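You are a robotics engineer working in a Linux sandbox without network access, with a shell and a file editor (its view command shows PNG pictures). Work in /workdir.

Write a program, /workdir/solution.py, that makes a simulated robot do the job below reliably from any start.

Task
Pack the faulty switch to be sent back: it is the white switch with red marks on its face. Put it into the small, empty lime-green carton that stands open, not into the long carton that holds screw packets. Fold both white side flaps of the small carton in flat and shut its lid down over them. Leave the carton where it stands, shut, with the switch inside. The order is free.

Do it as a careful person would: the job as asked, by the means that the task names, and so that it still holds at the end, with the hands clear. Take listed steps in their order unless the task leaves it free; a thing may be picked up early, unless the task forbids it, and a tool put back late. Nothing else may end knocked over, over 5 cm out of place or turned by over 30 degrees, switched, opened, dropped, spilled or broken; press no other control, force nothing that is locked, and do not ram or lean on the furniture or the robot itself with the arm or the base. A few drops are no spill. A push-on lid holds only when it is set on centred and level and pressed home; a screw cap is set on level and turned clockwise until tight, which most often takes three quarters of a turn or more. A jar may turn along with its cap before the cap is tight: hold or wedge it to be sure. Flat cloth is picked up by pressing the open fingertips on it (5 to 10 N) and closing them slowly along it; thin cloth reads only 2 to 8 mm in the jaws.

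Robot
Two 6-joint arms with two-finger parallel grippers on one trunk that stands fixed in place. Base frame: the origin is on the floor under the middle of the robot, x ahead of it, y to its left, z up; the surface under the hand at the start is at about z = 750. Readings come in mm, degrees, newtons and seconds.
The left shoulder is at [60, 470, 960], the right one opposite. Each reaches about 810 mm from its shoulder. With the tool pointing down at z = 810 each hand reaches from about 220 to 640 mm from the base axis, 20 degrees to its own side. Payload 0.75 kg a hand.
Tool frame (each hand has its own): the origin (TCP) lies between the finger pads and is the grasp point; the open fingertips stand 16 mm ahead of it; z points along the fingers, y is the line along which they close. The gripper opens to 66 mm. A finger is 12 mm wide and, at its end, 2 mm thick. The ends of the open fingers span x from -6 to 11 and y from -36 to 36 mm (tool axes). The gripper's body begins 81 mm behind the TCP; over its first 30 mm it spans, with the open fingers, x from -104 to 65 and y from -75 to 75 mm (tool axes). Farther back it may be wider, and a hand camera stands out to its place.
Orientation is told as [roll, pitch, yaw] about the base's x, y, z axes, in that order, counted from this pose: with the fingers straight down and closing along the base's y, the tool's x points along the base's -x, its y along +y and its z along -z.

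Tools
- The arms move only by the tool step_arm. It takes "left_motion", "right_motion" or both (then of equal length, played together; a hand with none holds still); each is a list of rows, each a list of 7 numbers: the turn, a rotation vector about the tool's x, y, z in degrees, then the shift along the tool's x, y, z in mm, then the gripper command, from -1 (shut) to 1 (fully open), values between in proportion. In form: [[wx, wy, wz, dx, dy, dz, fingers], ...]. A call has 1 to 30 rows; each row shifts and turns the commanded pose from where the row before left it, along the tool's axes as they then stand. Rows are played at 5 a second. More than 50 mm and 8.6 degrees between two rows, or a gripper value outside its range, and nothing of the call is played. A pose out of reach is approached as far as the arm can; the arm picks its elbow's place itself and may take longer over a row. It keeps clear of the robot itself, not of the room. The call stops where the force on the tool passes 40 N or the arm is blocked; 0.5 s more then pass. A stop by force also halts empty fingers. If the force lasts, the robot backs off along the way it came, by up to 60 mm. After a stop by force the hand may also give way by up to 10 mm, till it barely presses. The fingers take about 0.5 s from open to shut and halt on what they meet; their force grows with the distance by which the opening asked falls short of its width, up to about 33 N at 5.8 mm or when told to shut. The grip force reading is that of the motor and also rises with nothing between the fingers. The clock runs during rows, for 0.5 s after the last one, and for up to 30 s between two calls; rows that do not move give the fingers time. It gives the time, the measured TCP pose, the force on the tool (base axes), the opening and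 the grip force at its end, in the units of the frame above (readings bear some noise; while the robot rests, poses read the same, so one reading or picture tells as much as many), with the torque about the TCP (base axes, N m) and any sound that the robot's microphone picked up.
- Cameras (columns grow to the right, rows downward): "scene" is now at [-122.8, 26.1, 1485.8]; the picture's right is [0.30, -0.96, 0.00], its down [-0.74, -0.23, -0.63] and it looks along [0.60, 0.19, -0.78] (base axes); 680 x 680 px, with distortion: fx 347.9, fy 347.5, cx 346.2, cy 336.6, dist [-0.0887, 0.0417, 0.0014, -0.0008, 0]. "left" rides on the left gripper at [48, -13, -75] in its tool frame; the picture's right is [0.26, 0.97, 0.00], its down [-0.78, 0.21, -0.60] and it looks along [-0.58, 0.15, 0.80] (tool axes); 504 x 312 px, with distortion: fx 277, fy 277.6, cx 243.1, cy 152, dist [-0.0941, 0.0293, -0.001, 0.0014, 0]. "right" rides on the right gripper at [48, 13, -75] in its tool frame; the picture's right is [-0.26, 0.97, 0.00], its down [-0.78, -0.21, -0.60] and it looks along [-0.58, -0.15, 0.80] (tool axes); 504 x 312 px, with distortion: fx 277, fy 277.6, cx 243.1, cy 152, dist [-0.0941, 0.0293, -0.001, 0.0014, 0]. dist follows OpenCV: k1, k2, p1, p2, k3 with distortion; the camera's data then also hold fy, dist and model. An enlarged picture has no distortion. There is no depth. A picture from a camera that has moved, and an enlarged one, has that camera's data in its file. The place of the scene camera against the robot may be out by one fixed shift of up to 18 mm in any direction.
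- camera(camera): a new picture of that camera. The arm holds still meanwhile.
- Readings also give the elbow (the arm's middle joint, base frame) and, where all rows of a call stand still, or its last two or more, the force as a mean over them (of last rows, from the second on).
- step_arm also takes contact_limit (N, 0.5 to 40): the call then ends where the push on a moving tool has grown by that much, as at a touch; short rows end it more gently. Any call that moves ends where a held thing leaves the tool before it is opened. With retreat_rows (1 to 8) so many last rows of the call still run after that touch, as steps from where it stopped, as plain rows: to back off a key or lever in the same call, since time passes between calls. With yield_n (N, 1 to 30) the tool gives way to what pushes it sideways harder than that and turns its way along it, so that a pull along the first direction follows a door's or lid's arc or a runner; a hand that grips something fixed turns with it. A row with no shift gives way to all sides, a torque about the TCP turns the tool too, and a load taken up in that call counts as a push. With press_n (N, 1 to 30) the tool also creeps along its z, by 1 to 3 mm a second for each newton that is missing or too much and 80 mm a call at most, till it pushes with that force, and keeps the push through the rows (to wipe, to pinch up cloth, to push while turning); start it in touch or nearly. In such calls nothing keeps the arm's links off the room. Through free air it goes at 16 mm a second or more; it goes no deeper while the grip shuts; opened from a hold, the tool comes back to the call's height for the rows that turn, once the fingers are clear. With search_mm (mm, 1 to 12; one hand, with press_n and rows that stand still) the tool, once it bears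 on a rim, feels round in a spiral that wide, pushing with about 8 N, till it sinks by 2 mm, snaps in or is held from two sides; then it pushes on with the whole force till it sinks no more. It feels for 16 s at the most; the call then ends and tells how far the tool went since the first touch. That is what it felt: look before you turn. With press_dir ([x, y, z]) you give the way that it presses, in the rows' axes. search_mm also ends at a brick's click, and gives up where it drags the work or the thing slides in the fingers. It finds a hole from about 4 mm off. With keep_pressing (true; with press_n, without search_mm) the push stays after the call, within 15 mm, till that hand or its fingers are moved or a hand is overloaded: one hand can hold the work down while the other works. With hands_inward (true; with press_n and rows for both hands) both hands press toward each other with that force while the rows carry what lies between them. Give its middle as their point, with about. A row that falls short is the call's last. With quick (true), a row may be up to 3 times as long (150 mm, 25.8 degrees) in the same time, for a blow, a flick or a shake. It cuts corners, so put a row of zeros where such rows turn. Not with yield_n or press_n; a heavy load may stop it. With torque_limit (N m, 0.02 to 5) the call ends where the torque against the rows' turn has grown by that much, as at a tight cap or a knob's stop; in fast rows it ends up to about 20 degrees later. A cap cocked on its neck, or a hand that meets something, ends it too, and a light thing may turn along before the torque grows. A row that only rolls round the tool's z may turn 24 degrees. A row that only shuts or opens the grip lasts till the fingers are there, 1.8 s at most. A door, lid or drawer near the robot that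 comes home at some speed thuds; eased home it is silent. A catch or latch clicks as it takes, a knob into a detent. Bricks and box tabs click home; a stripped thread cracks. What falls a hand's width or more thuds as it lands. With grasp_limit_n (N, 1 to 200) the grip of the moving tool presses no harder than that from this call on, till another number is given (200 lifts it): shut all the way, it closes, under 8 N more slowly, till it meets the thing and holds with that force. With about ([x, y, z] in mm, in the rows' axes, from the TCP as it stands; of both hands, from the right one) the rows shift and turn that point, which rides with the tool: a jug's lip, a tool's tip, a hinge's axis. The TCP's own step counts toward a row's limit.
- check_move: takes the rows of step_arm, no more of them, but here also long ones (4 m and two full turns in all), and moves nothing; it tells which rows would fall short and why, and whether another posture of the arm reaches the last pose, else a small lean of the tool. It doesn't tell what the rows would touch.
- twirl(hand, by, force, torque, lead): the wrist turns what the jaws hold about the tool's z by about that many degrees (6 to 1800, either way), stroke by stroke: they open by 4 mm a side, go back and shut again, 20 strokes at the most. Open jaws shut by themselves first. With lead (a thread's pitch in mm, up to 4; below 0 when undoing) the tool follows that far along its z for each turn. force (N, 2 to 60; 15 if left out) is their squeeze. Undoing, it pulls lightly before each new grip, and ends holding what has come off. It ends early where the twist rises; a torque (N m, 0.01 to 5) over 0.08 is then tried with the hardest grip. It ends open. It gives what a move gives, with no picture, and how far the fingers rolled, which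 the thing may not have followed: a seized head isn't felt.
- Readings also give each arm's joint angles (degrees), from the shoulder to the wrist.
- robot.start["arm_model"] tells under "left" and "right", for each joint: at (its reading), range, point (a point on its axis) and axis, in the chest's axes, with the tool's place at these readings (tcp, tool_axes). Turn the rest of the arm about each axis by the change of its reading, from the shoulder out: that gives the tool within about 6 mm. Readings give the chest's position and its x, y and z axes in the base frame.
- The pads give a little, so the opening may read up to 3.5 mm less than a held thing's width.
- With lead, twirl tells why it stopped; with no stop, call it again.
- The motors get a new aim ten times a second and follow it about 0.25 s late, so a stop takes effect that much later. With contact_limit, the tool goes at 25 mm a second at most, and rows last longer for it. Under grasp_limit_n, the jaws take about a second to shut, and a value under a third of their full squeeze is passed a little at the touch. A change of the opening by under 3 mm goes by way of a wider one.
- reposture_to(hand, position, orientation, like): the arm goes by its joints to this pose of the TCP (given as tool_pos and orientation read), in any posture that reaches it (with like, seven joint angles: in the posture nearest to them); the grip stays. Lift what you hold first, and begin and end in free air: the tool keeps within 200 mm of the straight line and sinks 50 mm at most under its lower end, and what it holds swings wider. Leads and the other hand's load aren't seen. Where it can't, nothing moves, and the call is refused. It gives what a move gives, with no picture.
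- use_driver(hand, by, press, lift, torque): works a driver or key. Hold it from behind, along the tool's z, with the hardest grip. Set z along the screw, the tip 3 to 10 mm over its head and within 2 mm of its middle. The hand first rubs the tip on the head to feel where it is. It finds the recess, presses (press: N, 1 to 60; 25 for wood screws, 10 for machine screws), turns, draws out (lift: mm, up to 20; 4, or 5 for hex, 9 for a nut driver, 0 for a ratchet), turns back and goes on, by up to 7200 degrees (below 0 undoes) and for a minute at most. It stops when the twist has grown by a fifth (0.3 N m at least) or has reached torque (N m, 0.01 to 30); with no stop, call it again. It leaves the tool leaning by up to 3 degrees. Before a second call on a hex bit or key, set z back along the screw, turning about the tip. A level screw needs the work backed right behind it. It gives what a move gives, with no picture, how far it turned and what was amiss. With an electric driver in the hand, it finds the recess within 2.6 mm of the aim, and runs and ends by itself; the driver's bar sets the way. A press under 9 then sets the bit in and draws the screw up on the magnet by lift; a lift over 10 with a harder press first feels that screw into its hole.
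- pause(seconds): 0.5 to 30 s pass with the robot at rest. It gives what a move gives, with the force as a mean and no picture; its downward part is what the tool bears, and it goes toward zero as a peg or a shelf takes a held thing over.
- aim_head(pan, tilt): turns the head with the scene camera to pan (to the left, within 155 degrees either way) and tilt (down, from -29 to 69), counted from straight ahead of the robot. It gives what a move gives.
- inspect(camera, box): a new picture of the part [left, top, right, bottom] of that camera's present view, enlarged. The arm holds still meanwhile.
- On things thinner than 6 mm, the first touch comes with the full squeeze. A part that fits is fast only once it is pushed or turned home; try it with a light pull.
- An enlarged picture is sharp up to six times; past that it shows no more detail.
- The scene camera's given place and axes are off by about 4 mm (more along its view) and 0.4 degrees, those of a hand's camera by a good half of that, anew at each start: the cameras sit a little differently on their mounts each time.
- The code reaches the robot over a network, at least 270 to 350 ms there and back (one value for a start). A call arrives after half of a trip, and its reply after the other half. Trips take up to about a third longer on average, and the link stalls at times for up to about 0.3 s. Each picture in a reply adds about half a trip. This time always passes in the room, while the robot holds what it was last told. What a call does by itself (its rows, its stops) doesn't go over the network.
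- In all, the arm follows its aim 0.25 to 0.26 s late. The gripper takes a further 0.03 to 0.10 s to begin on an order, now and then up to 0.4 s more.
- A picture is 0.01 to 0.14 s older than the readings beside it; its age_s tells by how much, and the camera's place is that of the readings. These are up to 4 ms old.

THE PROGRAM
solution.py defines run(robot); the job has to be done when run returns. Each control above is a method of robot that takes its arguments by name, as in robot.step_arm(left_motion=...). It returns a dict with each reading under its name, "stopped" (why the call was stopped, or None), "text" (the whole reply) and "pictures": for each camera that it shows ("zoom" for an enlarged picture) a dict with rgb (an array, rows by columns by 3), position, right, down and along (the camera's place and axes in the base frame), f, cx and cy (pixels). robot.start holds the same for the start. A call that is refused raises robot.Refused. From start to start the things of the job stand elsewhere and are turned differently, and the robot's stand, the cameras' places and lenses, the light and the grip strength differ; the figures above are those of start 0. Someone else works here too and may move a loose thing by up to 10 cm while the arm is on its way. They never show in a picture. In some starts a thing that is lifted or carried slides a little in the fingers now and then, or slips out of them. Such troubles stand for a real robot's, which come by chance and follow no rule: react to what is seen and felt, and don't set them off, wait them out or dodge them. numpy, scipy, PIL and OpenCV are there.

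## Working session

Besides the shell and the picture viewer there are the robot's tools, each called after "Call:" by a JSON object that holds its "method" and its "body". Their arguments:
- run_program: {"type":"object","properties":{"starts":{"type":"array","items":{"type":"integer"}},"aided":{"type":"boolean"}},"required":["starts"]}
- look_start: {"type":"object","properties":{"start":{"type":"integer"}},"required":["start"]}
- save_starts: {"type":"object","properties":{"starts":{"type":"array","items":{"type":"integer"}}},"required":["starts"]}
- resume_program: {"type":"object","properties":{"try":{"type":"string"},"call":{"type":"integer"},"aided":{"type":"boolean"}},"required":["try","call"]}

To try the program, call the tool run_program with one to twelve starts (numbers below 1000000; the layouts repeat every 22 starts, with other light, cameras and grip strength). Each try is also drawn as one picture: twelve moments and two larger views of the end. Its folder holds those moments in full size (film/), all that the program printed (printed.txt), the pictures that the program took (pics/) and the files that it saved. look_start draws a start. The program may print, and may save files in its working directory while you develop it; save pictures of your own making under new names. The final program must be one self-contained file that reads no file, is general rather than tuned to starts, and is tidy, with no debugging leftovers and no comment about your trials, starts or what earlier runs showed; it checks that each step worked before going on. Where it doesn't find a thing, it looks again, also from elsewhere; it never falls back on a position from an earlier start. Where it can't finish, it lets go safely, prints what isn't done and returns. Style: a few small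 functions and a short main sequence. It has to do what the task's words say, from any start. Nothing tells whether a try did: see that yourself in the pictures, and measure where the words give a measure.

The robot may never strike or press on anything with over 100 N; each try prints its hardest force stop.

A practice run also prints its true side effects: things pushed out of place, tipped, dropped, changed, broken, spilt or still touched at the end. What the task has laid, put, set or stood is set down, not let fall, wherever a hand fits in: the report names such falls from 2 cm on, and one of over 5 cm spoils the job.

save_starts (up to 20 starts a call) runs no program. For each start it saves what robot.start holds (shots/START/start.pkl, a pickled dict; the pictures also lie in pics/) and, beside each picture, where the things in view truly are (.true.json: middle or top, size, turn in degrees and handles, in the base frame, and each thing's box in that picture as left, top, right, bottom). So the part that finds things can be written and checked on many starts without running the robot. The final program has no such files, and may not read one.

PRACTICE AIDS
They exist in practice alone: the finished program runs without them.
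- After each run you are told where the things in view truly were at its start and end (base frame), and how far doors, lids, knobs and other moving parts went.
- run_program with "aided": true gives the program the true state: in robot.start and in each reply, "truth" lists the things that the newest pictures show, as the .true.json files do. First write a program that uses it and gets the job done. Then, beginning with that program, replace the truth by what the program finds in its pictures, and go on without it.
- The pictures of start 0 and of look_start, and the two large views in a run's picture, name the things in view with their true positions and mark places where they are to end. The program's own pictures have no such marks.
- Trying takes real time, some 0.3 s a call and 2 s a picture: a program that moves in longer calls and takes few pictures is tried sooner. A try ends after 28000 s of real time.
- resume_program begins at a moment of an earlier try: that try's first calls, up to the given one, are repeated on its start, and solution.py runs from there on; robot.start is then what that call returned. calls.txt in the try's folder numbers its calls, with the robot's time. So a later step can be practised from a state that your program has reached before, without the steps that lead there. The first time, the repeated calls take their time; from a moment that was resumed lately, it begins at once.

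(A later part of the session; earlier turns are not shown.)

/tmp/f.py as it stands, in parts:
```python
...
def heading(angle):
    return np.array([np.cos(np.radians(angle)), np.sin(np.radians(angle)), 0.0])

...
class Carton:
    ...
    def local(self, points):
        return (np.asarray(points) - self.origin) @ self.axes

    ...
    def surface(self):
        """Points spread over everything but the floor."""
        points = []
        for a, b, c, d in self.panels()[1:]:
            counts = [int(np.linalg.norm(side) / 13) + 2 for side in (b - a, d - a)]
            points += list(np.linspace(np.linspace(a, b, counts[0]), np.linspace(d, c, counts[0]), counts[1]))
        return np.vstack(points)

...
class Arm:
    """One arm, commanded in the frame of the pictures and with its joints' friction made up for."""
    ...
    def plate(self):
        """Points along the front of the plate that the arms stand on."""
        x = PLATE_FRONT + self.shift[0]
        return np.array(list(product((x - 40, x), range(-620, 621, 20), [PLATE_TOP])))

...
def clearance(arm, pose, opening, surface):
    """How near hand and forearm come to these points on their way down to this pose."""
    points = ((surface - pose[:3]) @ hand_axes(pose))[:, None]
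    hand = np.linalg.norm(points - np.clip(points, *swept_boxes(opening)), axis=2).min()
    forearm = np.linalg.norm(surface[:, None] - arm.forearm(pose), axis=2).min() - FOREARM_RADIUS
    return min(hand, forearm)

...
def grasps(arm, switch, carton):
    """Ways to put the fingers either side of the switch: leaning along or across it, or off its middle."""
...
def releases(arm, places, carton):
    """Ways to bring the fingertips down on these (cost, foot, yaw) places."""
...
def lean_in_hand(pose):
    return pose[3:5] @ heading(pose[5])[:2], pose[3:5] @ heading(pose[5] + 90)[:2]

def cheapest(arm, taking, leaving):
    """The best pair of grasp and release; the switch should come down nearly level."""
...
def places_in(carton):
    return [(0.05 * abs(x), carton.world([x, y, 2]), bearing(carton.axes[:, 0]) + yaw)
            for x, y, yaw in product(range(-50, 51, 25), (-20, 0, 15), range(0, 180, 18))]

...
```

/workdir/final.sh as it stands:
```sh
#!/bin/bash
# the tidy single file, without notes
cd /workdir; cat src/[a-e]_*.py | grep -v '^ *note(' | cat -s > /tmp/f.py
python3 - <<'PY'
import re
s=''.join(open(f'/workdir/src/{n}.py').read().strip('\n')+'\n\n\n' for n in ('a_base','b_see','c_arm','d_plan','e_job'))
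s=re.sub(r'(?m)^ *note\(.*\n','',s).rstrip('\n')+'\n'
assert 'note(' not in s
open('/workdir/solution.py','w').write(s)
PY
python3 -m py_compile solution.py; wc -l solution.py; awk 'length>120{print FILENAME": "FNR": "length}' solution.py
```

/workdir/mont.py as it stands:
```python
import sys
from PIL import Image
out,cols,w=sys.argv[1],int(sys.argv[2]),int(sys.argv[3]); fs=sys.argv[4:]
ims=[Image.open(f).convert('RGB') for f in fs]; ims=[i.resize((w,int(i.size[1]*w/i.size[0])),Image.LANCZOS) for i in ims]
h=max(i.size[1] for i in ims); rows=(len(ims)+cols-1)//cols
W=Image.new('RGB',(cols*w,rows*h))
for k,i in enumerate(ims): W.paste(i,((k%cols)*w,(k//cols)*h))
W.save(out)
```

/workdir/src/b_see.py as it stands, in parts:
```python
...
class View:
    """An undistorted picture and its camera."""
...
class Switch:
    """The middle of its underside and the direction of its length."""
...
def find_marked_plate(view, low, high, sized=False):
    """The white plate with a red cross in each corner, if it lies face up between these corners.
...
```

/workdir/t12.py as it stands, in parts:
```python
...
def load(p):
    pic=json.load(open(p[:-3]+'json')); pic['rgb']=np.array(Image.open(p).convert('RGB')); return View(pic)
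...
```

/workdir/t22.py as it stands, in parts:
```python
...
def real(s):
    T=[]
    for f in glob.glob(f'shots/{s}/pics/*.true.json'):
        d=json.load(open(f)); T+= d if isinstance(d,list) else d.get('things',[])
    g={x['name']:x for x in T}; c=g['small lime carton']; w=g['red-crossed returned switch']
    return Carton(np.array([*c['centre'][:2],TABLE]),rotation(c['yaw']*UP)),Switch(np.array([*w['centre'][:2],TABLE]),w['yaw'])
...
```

Call:
{"method": "resume_program", "body": {"try": "028_start148122", "call": 74, "aided": true}}

```text
start 148122: the program ran to its end; ended at 185 s after 14 calls; force stops 0; side effects: none; picture: runs/029_start148122/film.png
truly, at the start (base frame, mm): red-crossed returned switch middle [273.0, -228.0, 758.0], turned 103.0 degrees; small lime carton middle [338.0, 123.0, 782.0], turned 133.0 degrees; small lime carton left flap middle [414.0, 30.0, 838.0], turned to 130.0 degrees (shut 0.0, open 175.0); small lime carton right flap middle [252.0, 207.0, 838.0], turned to 130.0 degrees (shut 0.0, open 175.0); small lime carton lid middle [260.0, 51.0, 870.0], turned to 130.2 degrees (shut 0.0, open 170.0); green card scrap middle [510.0, -16.0, 753.0], its own corners [[481.0, 0.0, 753.0], [516.0, -49.0, 753.0], [539.0, -32.0, 752.0], [504.0, 16.0, 754.0]], 100% lying open; piano switch rocker middle [273.0, -228.0, 769.0], turned to 0.0 degrees (shut 0.0, open 10.0); blue bottle cap middle [298.0, 310.0, 758.0], turned -90.0 degrees; clear wrapper middle [534.0, -125.0, 754.0], its own corners [[563.0, -182.0, 752.0], [580.0, -83.0, 752.0], [510.0, -67.0, 755.0], [485.0, -164.0, 752.0]], 98% lying open; clear wrapper middle [549.0, 264.0, 756.0], its own corners [[491.0, 238.0, 756.0], [597.0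, 223.0, 753.0], [607.0, 289.0, 760.0], [502.0, 307.0, 753.0]], 100% lying open; clear wrapper middle [583.0, 360.0, 757.0], its own corners [[529.0, 375.0, 755.0], [583.0, 305.0, 755.0], [638.0, 345.0, 762.0], [585.0, 415.0, 758.0]], 100% lying open; clear wrapper middle [598.0, 61.0, 755.0], its own corners [[552.0, 36.0, 752.0], [626.0, 18.0, 764.0], [645.0, 82.0, 752.0], [567.0, 105.0, 754.0]], 95% lying open; clear wrapper middle [554.0, 166.0, 755.0], its own corners [[495.0, 186.0, 753.0], [565.0, 104.0, 753.0], [614.0, 150.0, 755.0], [546.0, 227.0, 757.0]], 98% lying open; piano switch rocker middle [659.0, -16.0, 771.0], turned to 0.0 degrees (shut 0.0, open 10.0); wrapped piano switch middle [659.0, -16.0, 761.0], turned -35.0 degrees; small brown card middle [635.0, 350.0, 753.0], its own corners [[488.0, 246.0, 753.0], [788.0, 255.0, 752.0], [781.0, 455.0, 752.0], [482.0, 446.0, 752.0]], 100% lying open
truly, at the end (base frame, mm): red-crossed returned switch middle [269.0, -107.0, 758.0], turned 169.0 degrees; small lime carton middle [338.0, 123.0, 782.0], turned 133.0 degrees; small lime carton left flap middle [414.0, 30.0, 838.0], turned to 130.0 degrees (shut 0.0, open 175.0); small lime carton right flap middle [252.0, 207.0, 838.0], turned to 130.0 degrees (shut 0.0, open 175.0); small lime carton lid middle [260.0, 51.0, 870.0], turned to 130.2 degrees (shut 0.0, open 170.0); piano switch rocker middle [269.0, -107.0, 769.0], turned to 0.0 degrees (shut 0.0, open 10.0); green card scrap middle [510.0, -16.0, 753.0], its own corners [[481.0, 0.0, 753.0], [516.0, -49.0, 753.0], [539.0, -32.0, 752.0], [504.0, 16.0, 754.0]], 100% lying open; clear wrapper middle [534.0, -125.0, 754.0], its own corners [[563.0, -182.0, 752.0], [580.0, -83.0, 752.0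], [510.0, -67.0, 755.0], [485.0, -164.0, 752.0]], 98% lying open; blanking plate middle [454.0, -526.0, 768.0], turned 180.0 degrees; spare phone middle [314.0, -568.0, 755.0], turned -82.0 degrees; blanking plate middle [518.0, -515.0, 782.0], turned -97.0 degrees; blanking plate middle [503.0, -523.0, 766.0], turned 37.0 degrees; blanking plate middle [505.0, -550.0, 765.0], turned -180.0 degrees; green bottle cap middle [491.0, -588.0, 762.0], turned -90.0 degrees; earbud case lid middle [399.0, -668.0, 774.0], turned to -0.0 degrees (shut 0.0, open 100.0); blanking plate middle [542.0, -511.0, 764.0], turned -97.0 degrees
truly, parts that move: small lime carton left flap turns from 0 (shut) to 175 (open) degrees: 130 at the start, 130 to 130 on the way, 130 at the end; small lime carton right flap turns from 0 (shut) to 175 (open) degrees: 130 at the start, 130 to 130 on the way, 130 at the end; small lime carton lid turns from 0 (shut) to 170 (open) degrees: 130.2 at the start, 130.2 to 130.2 on the way, 130.2 at the end; piano switch rocker turns from 0 (shut) to 10 (open) degrees: 0 at the start, 0 to 0 on the way, 0 at the end; piano switch rocker turns from 0 (shut) to 10 (open) degrees: 0 at the start, 0 to 0 on the way, 0 at the end; earbud case lid turns from 0 (shut) to 100 (open) degrees: -0 at the start, -0 to -0 on the way, -0 at the end; piano switch rocker turns from 0 (shut) to 10 (open) degrees: 0 at the start, 0 to 0 on the way, 0 at the end; piano switch rocker turns from 0 (shut) to 10 (open) degrees: 0 at the start, 0 to 0 on the way, 0 at the end
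start [291.8, -96.5, 772.7] [-1.7, -19.2, -0.2] 46.0 0.1 [-2.7, 9.6, -0.6] None [270.0, -107.0, 758.0] 179.0 0
before None None None None None None [270.0, -107.0, 758.0] 179.0 0
grip [291.8, -96.7, 772.6] [-1.8, -19.1, -0.3] 26.1 33.1 [7.5, -24.9, 0.0] None [268.0, -103.0, 759.0] -176.0 1
gripped None None None None None None [268.0, -103.0, 759.0] -176.0 1
up [274.7, -93.7, 814.2] [-0.6, -19.0, -0.6] 27.4 0.1 [9.4, -31.7, -5.8] None [254.0, -99.0, 790.0] -180.0 25
up None None None None None None [273.0, -108.0, 761.0] 169.0 8
up [272.8, -93.0, 818.8] [-0.4, -19.1, -0.7] 0.0 25.8 [-7.5, 24.3, 1.4] stopped in row 1 (left hand): the held thing left the tool; the commanded pose is now the measured one [269.0, -107.0, 758.0] 169.0 0
up None None None None None None [269.0, -107.0, 758.0] 169.0 0
up [255.0, -88.5, 849.7] [1.6, -18.7, -1.2] 0.0 25.7 [0.3, -0.2, -8.7] None [269.0, -107.0, 758.0] 169.0 0
up None None None None None None [269.0, -107.0, 758.0] 169.0 0
```

```bash
cd /workdir && python3 - <<'EOF'
import glob,re,os
for d in sorted(glob.glob('runs/01[78]_*')+glob.glob('runs/02[2-6]_*')):
    seq=None
    for l in open(d+'/log.txt'):
        m=re.search(r'gap ([\d.]+)',l)
        if l.startswith('grip') and 'pick_up' in l and m and float(m[1])<33: seq=[l[5],m[1]]; continue
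        if seq and m:
            if l.startswith('grip') or float(m[1])<5:
                if float(m[1])<5: seq.append('LOST')
                print(d[5:],*seq,end=' | '); seq=None
            elif abs(float(m[1])-float(seq[-1]))>0.25: seq.append(m[1])
EOF
python3 mont.py /tmp/m.png 4 400 $(ls runs/029_start148122/pics/*_zoom.png | tail -5 | head -4) $(ls runs/029_start148122/pics/*_left.png | tail -5 | head -4)
```

```text
017_start34 r 23.8 | 017_start39 r 23.5 | 017_start45 r 23.6 23.2 | 017_start46 r 23.6 | 018_start68 r 24.4 | 018_start71 r 24.1 | 018_start76 r 24.0 | 018_start77 r 23.8 | 018_start81 r 23.5 | 018_start83 r 24.3 | 022_start88 l 25.9 | 022_start89 r 23.6 | 022_start90 r 25.9 | 022_start91 r 23.4 | 022_start92 r 24.3 | 022_start93 r 25.0 | 022_start94 r 25.8 | 022_start95 r 23.5 24.2 23.8 23.5 | 023_start100 r 23.8 | 023_start101 r 24.5 | 023_start102 r 23.7 | 023_start102 l 23.5 | 023_start96 r 23.5 | 023_start96 l 25.8 | 023_start97 l 25.8 | 023_start98 r 23.8 | 023_start99 r 23.6 | 024_start103 r 23.7 23.4 | 024_start104 r 24.3 23.9 | 024_start104 l 24.3 | 024_start105 r 24.0 | 024_start106 r 24.1 | 024_start106 l 26.1 | 024_start107 r 23.7 | 024_start108 r 25.1 | 024_start109 r 25.8 | 025_start113 r 23.7 | 025_start117 r 23.7 | 025_start118 r 23.6 | 025_start128 r 24.0 | 025_start128 l 25.5 25.2 LOST | 026_start120 r 23.9 | 026_start123 r 24.5 | 026_start124 r 23.6 | 026_start124 l 23.6 | 026_start126 l 25.4 25.0 | 026_start140 r 23.5 23.8 23.5 | 026_start140 l 25.7 | 026_start150 r 24.8 24.3 | 026_start150 l 25.9 | 
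```

View /tmp/m.png

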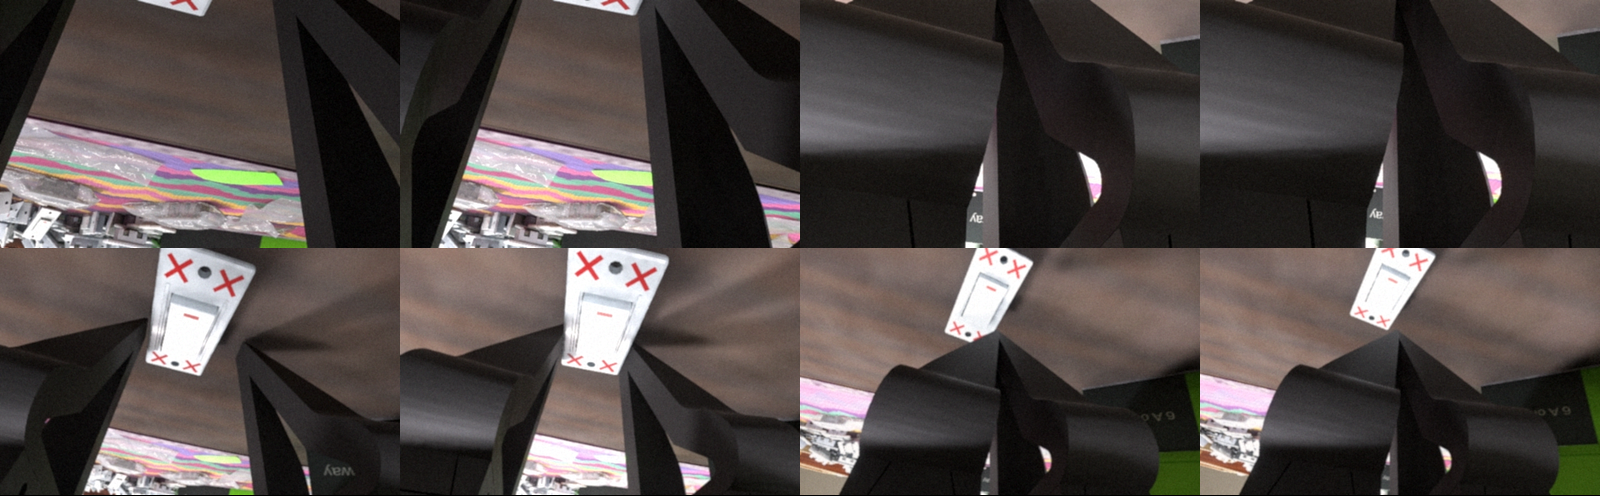

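```bash
cd /workdir && cat t16.py t22.py t25.py | cut -c1-220
```

```text
import os,pickle,sys,time
os.environ['OMP_NUM_THREADS']=os.environ['OPENBLAS_NUM_THREADS']='1'
from multiprocessing import Pool
src=''.join(open(f'src/{n}.py').read() for n in ('a_base','b_see','c_arm','d_plan','e_job'))
for a in sys.argv[2:]:
    k,v=a.split('=>'); assert k in src,k; src=src.replace(k,v)
exec(src)
np.set_printoptions(precision=0,suppress=True,linewidth=200)
def note(*a): pass
class R: start=pickle.load(open('shots/0/start.pkl','rb'))
class V:
    rgb=None
    def mapped(s,i,g): return np.zeros(g.shape)
def layout(seed):
    r=np.random.default_rng(seed)
    while True:
        c=Carton(np.array([r.uniform(280,445),r.uniform(-200,260),TABLE]),rotation(r.uniform(0,360)*UP))
        s=Switch(np.array([r.uniform(250,485),c.origin[1]-r.uniform(125,430),TABLE]),r.uniform(-180,180))
        room=np.linalg.norm((c.surface()-s.foot)[:,:2],axis=1).min()
        if s.foot[1]>-490 and np.linalg.norm(s.foot-c.origin)>165 and room>30: return c,s
def one(seed):
    c,s=layout(seed)
    arms=[Arm(R,x) for x in ('right','left')]
    G=[grasps(a,s,c) for a in arms]; L=[releases(a,places_in(c),c) for a in arms]
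    B=bare_spots(arms,V(),c)
    return seed,c.origin[:2],round(bearing(c.axes[:,0])),s.foot[:2],round(s.yaw),'grasps',[len(g) for g in G],'rel',[len(g) for g in L],'direct',[round(cheapest(a,g,l).cost,1) for a,g,l in zip(arms,G,L)],'spots',[tuple(b
if __name__=='__main__':
  with Pool() as P:
    for x in P.imap(one,eval(sys.argv[1])): print(*x,flush=True)
import sys,glob,json
seeds=eval(sys.argv[1]); sys.argv[1]='[]'
from t16 import *
def real(s):
    T=[]
    for f in glob.glob(f'shots/{s}/pics/*.true.json'):
        d=json.load(open(f)); T+= d if isinstance(d,list) else d.get('things',[])
    g={x['name']:x for x in T}; c=g['small lime carton']; w=g['red-crossed returned switch']
    return Carton(np.array([*c['centre'][:2],TABLE]),rotation(c['yaw']*UP)),Switch(np.array([*w['centre'][:2],TABLE]),w['yaw'])
PL=np.array(list(product(np.arange(100,181,10.),np.arange(-620,621,10.),[840.])))
def room(pose,op,n=7):
    pts=((PL-pose[:3])@hand_axes(pose))[:,None]; lo,hi=swept_boxes(op)
    d=np.linalg.norm(pts-np.clip(pts,lo[:n],hi[:n]),axis=2); return round(d.min()),int(d.min(0).argmin())
def one(seed):
    c,s=real(int(seed)) if isinstance(seed,str) else layout(seed); arms=[Arm(R,x) for x in ('right','left')]
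    out=[]
    for p in range(3):
        a,path=choose_fold(arms,c,p); r=[room(q,0) for q in path]
        if min(r)[0]<30: out.append((p,a.side,path[0],r[:3]))
    return repr(seed),c.origin[:2],round(bearing(c.axes[:,0])),*out
if __name__=='__main__':
  with Pool() as P:
    for x in P.imap(one,seeds):
        if len(x)>3: print(*x,flush=True)
import sys
SEEDS=eval(sys.argv[1]); sys.argv[1]='[]'
from t22 import *
def one(seed):
    c,s=real(int(seed)) if isinstance(seed,str) else layout(seed); arms=[Arm(R,x) for x in ('right','left')]; t=time.time()
    rt=choose_route(arms,s,c,V()); out=[]
    if rt.arm and not c.contains(rt.release[:3]):
        o=[a for a in arms if a is not rt.arm][0]; L=releases(o,places_in(c),c)
        for d in ((0,0),(7,0),(-7,0),(0,7),(0,-7)):
            on=cheapest(o,grasps(o,Switch(np.r_[rt.release[:2]+d,TABLE],rt.release[5]),c),L)
            out.append(on.arm and (round(on.cost),round(clearance(o,on.grasp,46,c.surface())),round(clearance(o,on.grasp,46,o.plate()))))
    return repr(seed),round(rt.cost,1),rt.arm and rt.arm.side,rt.release,out,round(time.time()-t)
with Pool() as P:
    for x in P.imap(one,SEEDS): print(*x,flush=True)
```

```bash
cd /workdir && cat > t38.py <<'EOF'
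import sys
sys.argv[1:]=['[]']
from t22 import *
c,s=real(18); arms=[Arm(R,x) for x in ('right','left')]
L={a:releases(a,places_in(c),c) for a in arms}
print([len(L[a]) for a in arms]); 
for k,p in sorted(L[arms[0]],key=lambda x:x[0])[:8]: print(round(k),p,np.array(lean_in_hand(p)),round(clearance(arms[0],p,38,c.surface())),c.local(p[:3]))
sw=Switch(np.array([254,-78,750.]),45)
for a in arms:
    g=grasps(a,sw,c); print(a.side,len(g),sorted(g,key=lambda x:x[0])[:2])
def cell(xy):
    x,y=xy; best=(999,)
    for yaw in range(0,180,15):
        f=np.array([x,y,750.]); on=cheapest(arms[1],grasps(arms[1],Switch(f,yaw),c),L[arms[1]])
        if on.arm and on.cost<best[0]: best=(round(on.cost),yaw,np.round(lean_in_hand(on.grasp)).astype(int).tolist(),round((on.grasp[:3]-f)@heading(on.grasp[5])),round(clearance(arms[1],on.grasp,46,c.surface())),round(clearance(arms[1],on.grasp,46,arms[1].plate())))
    return xy,best
with Pool() as P:
    for r in P.imap(cell,list(product(range(275,451,25),range(-175,-24,25)))):
        if r[1][0]<999: print(*r)
EOF
time python3 t38.py
```

```text
[0, 214]
right 0 []
left 0 []
(275, -125) (91, 15, [5, -12], 1, 11, 13)
(275, -100) (98, 0, [20, 0], 16, 14, 9)
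(300, -125) (113, 0, [20, -8], -8, 17, 9)
(300, -100) (89, 0, [25, 0], 5, 14, 10)
(325, -100) (116, 15, [20, -8], -8, 8, 13)
real	1m12.568s
user	2m13.177s
sys	0m0.140s
```

```bash
cd /workdir && cat > t39.py <<'EOF'
import sys,glob,json
args=sys.argv[1:]; sys.argv[1:]=['[]']
from t16 import *
from PIL import Image
np.set_printoptions(precision=1)
def view(p):
    j=json.load(open(p[:-4]+'.json')); j['rgb']=np.array(Image.open(p).convert('RGB')); return View(j)
for p in sorted(glob.glob('runs/029_start148122/pics/*_left.png'))+['runs/028_start148122/pics/080_left.png','runs/028_start148122/pics/083_left.png']:
    v=view(p); c=np.array([275,-100,750]); s=find_marked_plate(v,c-90,c+90,True)
    camax=np.array([[0.26,0.97,0],[-0.78,0.21,-0.6],[-0.58,0.15,0.8]]).T
    U,_,W=np.linalg.svd(v.axes@camax.T); T=U@W
    tip=v.position+T@(np.array([0,0,16])-[48,-13,-75])
    print(p[-25:],'tip',tip,'z axis',T[:,2]*57.3,s and (s.foot,round(s.yaw,1)))
EOF
python3 t39.py; python3 - <<'EOF'
from PIL import Image
a=Image.open('/workdir/runs/028_start148122/pics/165_zoom.png'); b=Image.open('/workdir/runs/028_start148122/pics/101_zoom.png'); print(a.size)
m=Image.new('RGB',(1200,600)); m.paste(a.resize((600,600)),(0,0)); m.paste(b.resize((600,600)),(600,0)); m.save('/tmp/m.png')
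EOF
```

```text
t148122/pics/094_left.png tip [298.5 -96.4 758.3] z axis [ 18.7  -1.7 -54.1] (array([ 281.9, -102. ,  753.5]), np.float64(-0.9))
t148122/pics/097_left.png tip [298.3 -96.8 758. ] z axis [ 18.7  -1.9 -54.1] (array([279.2, -97.5, 753.4]), np.float64(4.6))
t148122/pics/101_left.png tip [280.9 -93.1 799.8] z axis [ 18.6  -0.7 -54.2] None
t148122/pics/104_left.png tip [279.6 -92.7 804.5] z axis [ 18.6  -0.6 -54.2] (array([ 282.8, -100. ,  750.2]), np.float64(-11.8))
t148122/pics/107_left.png tip [260.9 -87.5 835.9] z axis [ 18.3   1.3 -54.3] (array([281.8, -99.4, 751.1]), np.float64(168.8))
t148122/pics/080_left.png tip [246.5 -97.  826.2] z axis [ 18.9  -2.6 -54. ] (array([ 282.3, -100.1,  752.9]), np.float64(-1.0))
t148122/pics/083_left.png tip [ 277.1 -100.3  799.6] z axis [ 18.6  -3.3 -54.1] (array([ 281.9, -100.7,  752.6]), np.float64(179.1))
(680, 680)
```

View /tmp/m.png

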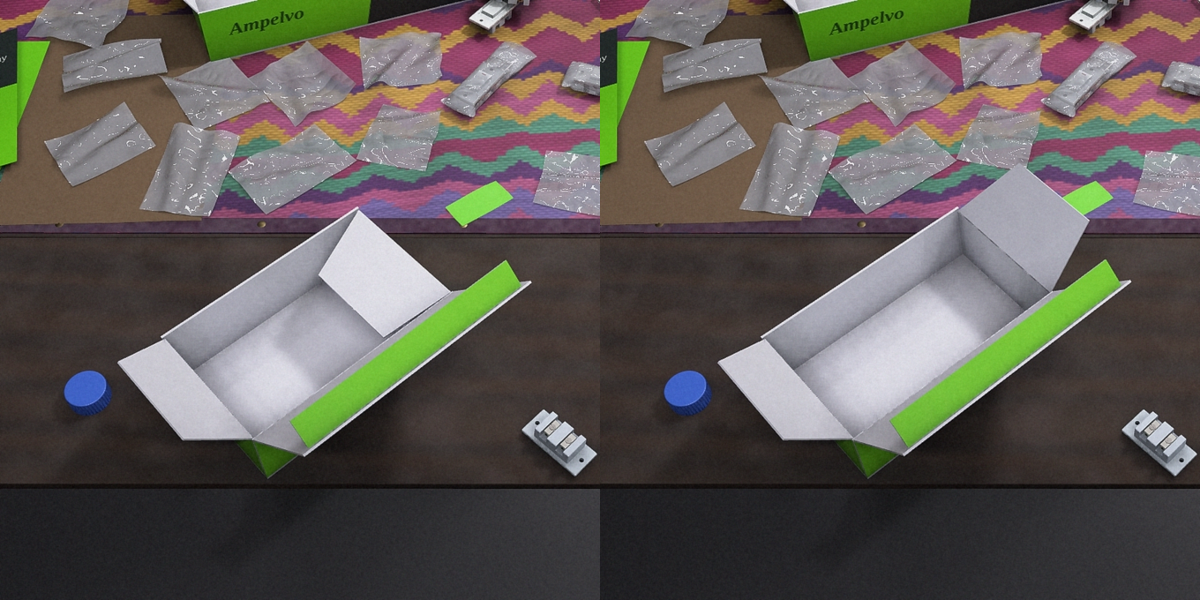

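```bash
cd /workdir && ./final.sh && cmp solution.py final_v10.py && wc -l solution.py
```

```text
1116 solution.py
1116 solution.py
```

```bash
cd /workdir && cat src/a_base.py src/c_arm.py
```

```text
"""Put the red-marked switch into the small lime carton, fold its flaps in and shut its lid.

Lengths are in mm and angles in degrees. The carton's own frame stands on the table under its
middle, with x along its length and y towards the hinge of the lid. A hand pose is
[x, y, z, lean_x, lean_y, yaw]: the fingertips' place, how far they point away from straight
down, and the hand's turn about the vertical.
"""
from contextlib import suppress
from dataclasses import dataclass, replace
from functools import cache, cached_property
from itertools import product

import cv2
import numpy as np
from scipy import ndimage
from scipy.optimize import least_squares
from scipy.spatial.transform import Rotation

TABLE = 750.0
UP = np.array([0.0, 0.0, 1.0])


class Trouble(Exception):
    """A step that could not be done."""


def rotation(vector):
    return Rotation.from_rotvec(vector, degrees=True).as_matrix()


def turn_between(axes, other):
    """Rotation vector, in base axes, that takes axes to other."""
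    return Rotation.from_matrix(other @ axes.T).as_rotvec(degrees=True)


def heading(angle):
    return np.array([np.cos(np.radians(angle)), np.sin(np.radians(angle)), 0.0])


def bearing(vector):
    return np.degrees(np.arctan2(vector[1], vector[0]))


def wrap(angle, period=360):
    return (angle + period / 2) % period - period / 2


# ---------------------------------------------------------------- the carton's shape

OTHER, WHITE, GREEN = range(3)
OUTER_COLOURS = [WHITE] + [GREEN, OTHER, GREEN] * 2 + [WHITE, WHITE, GREEN, GREEN]
FLAP_PANELS = (7, 8)
LID = 2


@dataclass(frozen=True)
class Hinge:
    """A folding panel: the side it stands on, its crease's place and its length."""
    name: str
    side: np.ndarray
    offset: float
    height: float
    length: float

    def point(self, angle, radius, clear=0.0):
        """A point of the panel at this opening angle, or one that far clear of its outer face."""
        cos, sin = heading(angle)[:2]
        return (self.side * (self.offset - radius * cos + clear * sin)
                + UP * (self.height + radius * sin + clear * cos))


HINGES = [Hinge("the first side flap", heading(180), 99.6, 63.5, 69.7),
          Hinge("the second side flap", heading(0), 99.6, 63.5, 69.7),
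          Hinge("the lid", heading(90), 62.0, 65.3, 126.5)]


@dataclass(frozen=True)
class Carton:
    origin: np.ndarray
    axes: np.ndarray
    angles: tuple = (130.0, 130.0, 130.0)

    def world(self, points):
        return np.asarray(points) @ self.axes.T + self.origin

    def local(self, points):
        return (np.asarray(points) - self.origin) @ self.axes

    def contains(self, points):
        return (abs(self.local(points)[..., :2]) < (97, 60)).all(-1)

    def is_flat(self, part):
        return self.angles[part] < 8

    def opened(self, part, angle):
        return replace(self, angles=tuple(angle if i == part else a for i, a in enumerate(self.angles)))

    def turned(self, angle):
        return replace(self, axes=rotation(angle * UP) @ self.axes)

    def apart(self, other):
        """How far the walls of the two stand from each other at most."""
        return np.linalg.norm((self.panels() - other.panels())[0], axis=1).max()

    def panels(self):
        """Corners of floor, wall prints, flaps, lid and tuck lip, anticlockwise as seen from outside."""
        x, y = heading(0), heading(90)
        foot, rim = (np.array([(side * along, side * -62, height) for side in (1, -1) for along in (-100, split, 100)])
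                     for split, height in ((18, 0), (25, 64.3)))
        quads = [foot[[5, 3, 2, 0]] + UP] + [[foot[i], foot[i - 5], rim[i - 5], rim[i]] for i in range(6)]
        for flap, angle in zip(HINGES[:LID], self.angles):
            root, edge = flap.point(angle, 0), flap.point(angle, flap.length)
            quads.append([root - 59 * y, root + 61 * y, edge + 58 * y, edge - 26.7 * y])
        for half, near, far in ((100.3, (0, 1.2), (126, 1.2)), (94.5, (123, 0), (123, -21.4))):
            a, b = (HINGES[LID].point(self.angles[LID], *p) for p in (near, far))
            quads.append([a + half * x, a - half * x, b - half * x, b + half * x])
        return self.world(quads)

    def surface(self):
        """Points spread over everything but the floor."""
        points = []
        for a, b, c, d in self.panels()[1:]:
            counts = [int(np.linalg.norm(side) / 13) + 2 for side in (b - a, d - a)]
            points += list(np.linspace(np.linspace(a, b, counts[0]), np.linspace(d, c, counts[0]), counts[1]))
        return np.vstack(points)


# ---------------------------------------------------------------- moving

DOWN = np.diag([-1.0, 1.0, -1.0])
TIP_AHEAD_OF_TCP, TIP_AHEAD_OF_WRIST = 16.0, 216.0
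FULL_OPENING = 66.0
WRIST_REACH, LINK_LENGTH, FOREARM_RADIUS = 592.0, 303.0, 38.0
SAFE_Z = TABLE + 220
PLATE_FRONT, PLATE_TOP = 180.0, 840.0
JOINT_LAG = np.array([[-0.3, 0.2], [-1.8, 0.7], [0, 0], [-0.8, 0.4], [-0.2, 0.2], [-0.2, 0.3], [-0.3, 0.3]])


def hand_axes(pose):
    return rotation([pose[4], -pose[3], 0]) @ rotation(pose[5] * UP) @ DOWN


def moved(pose, shift):
    return pose + np.r_[shift, 0, 0, 0]


def drawn_back(pose, rise):
    """The pose after backing off along the fingers until their tips are that much higher."""
    fingers = hand_axes(pose)[:, 2]
    return moved(pose, fingers * rise / fingers[2])


class Arm:
    """One arm, commanded in the frame of the pictures and with its joints' friction made up for."""

    def __init__(self, robot, side):
        self.robot, self.side = robot, side
        self.model = robot.start["arm_model"][side]
        self.chest = np.array(robot.start["chest position"])
        self.shoulder = self.chest + self.model["point"][1]
        self.reading = robot.start
        self.order = self.read()
        self.opening = self.gap
        self.lag = JOINT_LAG.copy()
        self.grasp, self.misses = None, 0
        self.shift, self.twist, self.sighted = np.zeros(3), np.eye(3), False

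    @property
    def gap(self):
        return self.reading[self.side + "_finger_gap"]

    @property
    def upthrust(self):
        return self.reading[self.side + "_ft_force"][2]

    @property
    def joints(self):
        return np.array(self.reading[self.side + "_joint angles"])

    @property
    def holds(self):
        return self.opening == 0 and 10 < self.gap < 33

    def azimuth(self, point):
        return bearing(point[:3] - self.shoulder)

    def distance(self, point):
        return np.linalg.norm((point[:3] - self.shoulder)[:2])

    def read(self):
        """TCP and tool axes as the motors tell them."""
        turn = Rotation.from_euler("xyz", self.reading[self.side + "_orientation"], degrees=True)
        return np.array(self.reading[self.side + "_tool_pos"], float), turn.as_matrix() @ DOWN

    def twist_at(self, point):
        swing = rotation(self.azimuth(point) * UP)
        return swing @ self.twist @ swing.T

    def as_read(self, pose):
        """What the motors tell when the hand truly has this pose."""
        axes = self.twist_at(pose).T @ hand_axes(pose)
        return pose[:3] - self.shift - TIP_AHEAD_OF_TCP * axes[:, 2], axes

    def pose(self):
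        tcp, axes = self.read()
        tip = tcp + TIP_AHEAD_OF_TCP * axes[:, 2] + self.shift
        axes = self.twist_at(tip) @ axes
        lean = np.degrees(np.arccos(min(-axes[2, 2], 1))) * heading(bearing(axes[:, 2]))
        yaw = bearing(-rotation([-lean[1], lean[0], 0]) @ axes[:, 0])
        return np.r_[tip, lean[:2], self.yaw_near(tip, yaw)]

    def yaw_near(self, point, yaw):
        return self.azimuth(point) + wrap(yaw - self.azimuth(point))

    def wrist(self, pose):
        tcp, axes = self.as_read(pose)
        return tcp - (TIP_AHEAD_OF_WRIST - TIP_AHEAD_OF_TCP) * axes[:, 2]

    def reaches(self, pose):
        return 190 < np.linalg.norm(self.wrist(pose) - self.shoulder) < WRIST_REACH

    def forearm(self, pose):
        """Points along the forearm, whose elbow stands up, for a pose in reach."""
        span = self.wrist(pose) - self.shoulder
        upward = UP - span * span[2] / (span @ span)
        elbow = span / 2 + upward * np.sqrt((LINK_LENGTH ** 2 - span @ span / 4) / (upward @ upward))
        return self.shoulder + self.shift + np.linspace(span, elbow, 8)

    def plate(self):
        """Points along the front of the plate that the arms stand on."""
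        x = PLATE_FRONT + self.shift[0]
        return np.array(list(product((x - 40, x), range(-620, 621, 20), [PLATE_TOP])))

    def over_plate(self, pose):
        """The pose, drawn back if it would put the fingertips down beside that plate."""
        beside = pose[0] < PLATE_FRONT + self.shift[0] + 30
        return drawn_back(pose, beside * max(0, PLATE_TOP + 7 - pose[2]))

    def stretched(self, pose, offset=(0, 0, 0)):
        """The pose shifted along the tool's axes, leaning as much more out or in as the arm needs."""
        def leant(lean):
            turned = pose + np.r_[0, 0, 0, lean * heading(self.azimuth(pose))[:2], 0]
            return moved(turned, hand_axes(turned) @ offset)

        return next(filter(self.reaches, map(leant, sorted(range(-30, 60), key=abs))), leant(0))

    def hovering(self, pose, back):
        """The pose drawn back, and a little aside so that the hand camera sees where the tips will be."""
        return self.stretched(pose, (0.25 * (back - 15), 0, -back))

    def jacobian(self, joints):
        """Shift and turn of the tool for a degree of each joint."""
        turn, origin, lines = np.eye(3), self.chest, []
        for axis, point, change in zip(self.model["axis"], self.model["point"], joints - self.model["at"]):
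            lines.append((turn @ axis, turn @ point + origin))
            turn = turn @ rotation(np.multiply(axis, change))
            origin = lines[-1][1] - turn @ point
        tcp = turn @ self.model["tcp"] + origin
        return np.array([np.r_[np.radians(np.cross(axis, tcp - point)), axis] for axis, point in lines]).T

    def joint_change(self, joints, start, end):
        return np.linalg.pinv(self.jacobian(joints)) @ np.r_[end[0] - start[0], turn_between(start[1], end[1])]

    def send(self, rows):
        try:
            self.reading = self.robot.step_arm(**{self.side + "_motion": rows})
        except self.robot.Refused as refusal:
            raise Trouble(f"a move of the {self.side} arm was refused: {refusal}") from refusal
        if self.reading["stopped"]:
            note("play", self, None)
            self.order = self.read()
            raise Trouble(f"the {self.side} arm was {self.reading['stopped']}")

    def led(self, joints, aim, lead):
        """The aim with each joint that much farther on."""
        extra = self.jacobian(joints) @ lead
        return aim[0] + extra[:3], rotation(extra[3:]) @ aim[1]

    def play(self, poses, touching=False):
        """Go through these poses, each joint led by what it lags in the way that it goes."""
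        joints, last = self.joints, self.read()
        lead, rows = self.joint_change(joints, last, self.order), []
        for pose in poses:
            aim = self.as_read(self.stretched(pose))
            change = np.clip(self.joint_change(joints, last, aim), -15, 15)
            joints, last = joints + change, aim
            lead = np.clip(lead + 6 * change, *self.lag.T)
            rows += self.rows_to(*self.led(joints, aim, lead))
        for first in range(0, len(rows), 30):
            self.send(rows[first:first + 30])
            note("play", self, poses[-1])
        held_back = self.miss(poses[-1]) > (40 if touching else 20)
        if held_back or "out of reach" in self.reading["text"]:
            note("short", self.reading["text"][-400:])
            self.order = self.led(self.joints, self.read(), lead)
        elif not touching:
            behind = self.joint_change(self.joints, self.read(), self.order)
            self.lag += 0.6 * (self.lag == lead[:, None]) * (behind - lead)[:, None]
            self.lag = np.sort(np.clip(self.lag, JOINT_LAG - 1, JOINT_LAG + 1))
        if held_back:
            raise Trouble(f"the {self.side} arm was held back")

    def rows_to(self, tcp, axes):
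        start, facing = self.order
        turn = facing.T @ turn_between(facing, axes)
        count = int(max(np.linalg.norm(tcp - start) / 48, np.linalg.norm(turn) / 8.4)) + 1
        self.order = tcp, axes
        fingers = np.clip(2 * self.opening / FULL_OPENING - 1, -1, 1)
        return [np.r_[turn / count, (facing @ rotation(turn * i / count)).T @ (tcp - start) / count, fingers].tolist()
                for i in range(count)]

    def miss(self, pose):
        return np.linalg.norm(self.pose()[:3] - pose[:3])

    def move(self, *waypoints, step=30.0, rows=24, within=None, touching=False):
        """Go through the waypoints, a call every so many rows, and settle within that many mm."""
        path = [self.pose()]
        for pose in waypoints:
            change = pose - path[-1]
            count = int(max(np.linalg.norm(change[:3]) / step, np.linalg.norm(change[3:]) / 7)) + 1
            path += list(np.linspace(path[-1], pose, count + 1)[1:])
        for first in range(1, len(path), rows):
            self.play(path[first:first + rows], touching)
        for _ in range(3):
            if within and self.miss(path[-1]) > within:
                self.play([path[-1]] * 2)

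    def press(self, pose):
        """Step down to the pose and beyond till the hand bears on something, then ease off; tells if it did."""
        firm = max(self.upthrust, 8) + 12
        for height in np.arange(7.5, -18, -2.5):
            before = self.pose()[2]
            self.play([moved(pose, height * UP)], touching=True)
            stalled = height < -4 and self.pose()[2] > max(pose[2] + height + 4.5, before - 1)
            if stalled or self.upthrust > firm:
                self.play([moved(self.pose(), 2 * UP)], touching=True)
                return True
        return False

    def rise(self):
        """Back off along the fingers to a height from which the hand clears everything."""
        pose = self.pose()
        if pose[2] < SAFE_Z - 20:
            self.move(drawn_back(pose, SAFE_Z - pose[2]), step=20)

    def travel(self, pose, within=None):
        """Go to a pose over everything, coming down along the fingers."""
        self.rise()
        self.move(drawn_back(pose, max(SAFE_Z - pose[2], 0)), pose, within=within)

    def park(self):
        pose = np.r_[self.shoulder[:2] + [290, 0], SAFE_Z + 90, 0, 0, 0]
        if self.miss(pose) > 25:
            self.travel(pose)

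    def grip(self, opening):
        self.opening = opening
        self.send(self.rows_to(*self.order) * 4)
        note("grip", self, None)

    def look(self):
        """The hand camera's view, with what the fingers cover marked as hidden."""
        view = View(self.robot.camera(camera=self.side)["pictures"][self.side])
        pose = self.pose()
        twist = self.twist_at(pose)
        view.position = pose[:3] + twist @ (view.position + self.shift - pose[:3])
        view.axes = twist @ view.axes
        outline = [(x, self.gap / 2 + y, z) for xs, ys, z in (((-5, 11), (-2, 4), 2), ((-29, 29), (0, 28), -62))
                   for x, y in product(xs, ys)]
        for side in (-1, 1):
            pixels = view.project(pose[:3] + np.multiply(outline, [1, side, 1]) @ hand_axes(pose).T)
            cv2.fillConvexPoly(view.hidden, cv2.convexHull(pixels.astype(np.int32)), 1)
        return view

    def sight(self, carton):
        """Learn from the hand camera's views of the carton how far off the motors' readings are."""
        self.opening, self.shift, self.twist = FULL_OPENING, np.zeros(3), np.eye(3)
        guesses = [replace(carton, origin=carton.origin + shift) for shift in product((-12, 12), repeat=3)]
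        errors = []
        for aside in (-10, 0, 10):
            out = np.clip(self.distance(carton.origin) - 150, 200, 510) * heading(self.azimuth(carton.origin) + aside)
            tip = np.r_[self.shoulder[:2] + out[:2], TABLE + 260]
            self.travel(np.r_[tip, 0, 0, bearing(carton.origin - tip)])
            seen = locate_carton(self.look(), [carton] + guesses, (15, 2, TIGHT))
            if seen:
                tip = self.pose()[:3]
                turn = turn_between(seen.axes, carton.axes) @ rotation(self.azimuth(tip) * UP)
                errors.append([carton.world(seen.local(tip)) - tip, turn])
                note("sight", self.side, *errors[-1])
        if not errors:
            raise Trouble(f"the {self.side} hand's camera does not see the carton")
        self.shift, turn = np.median(errors, axis=0)
        self.twist = rotation(turn)
```

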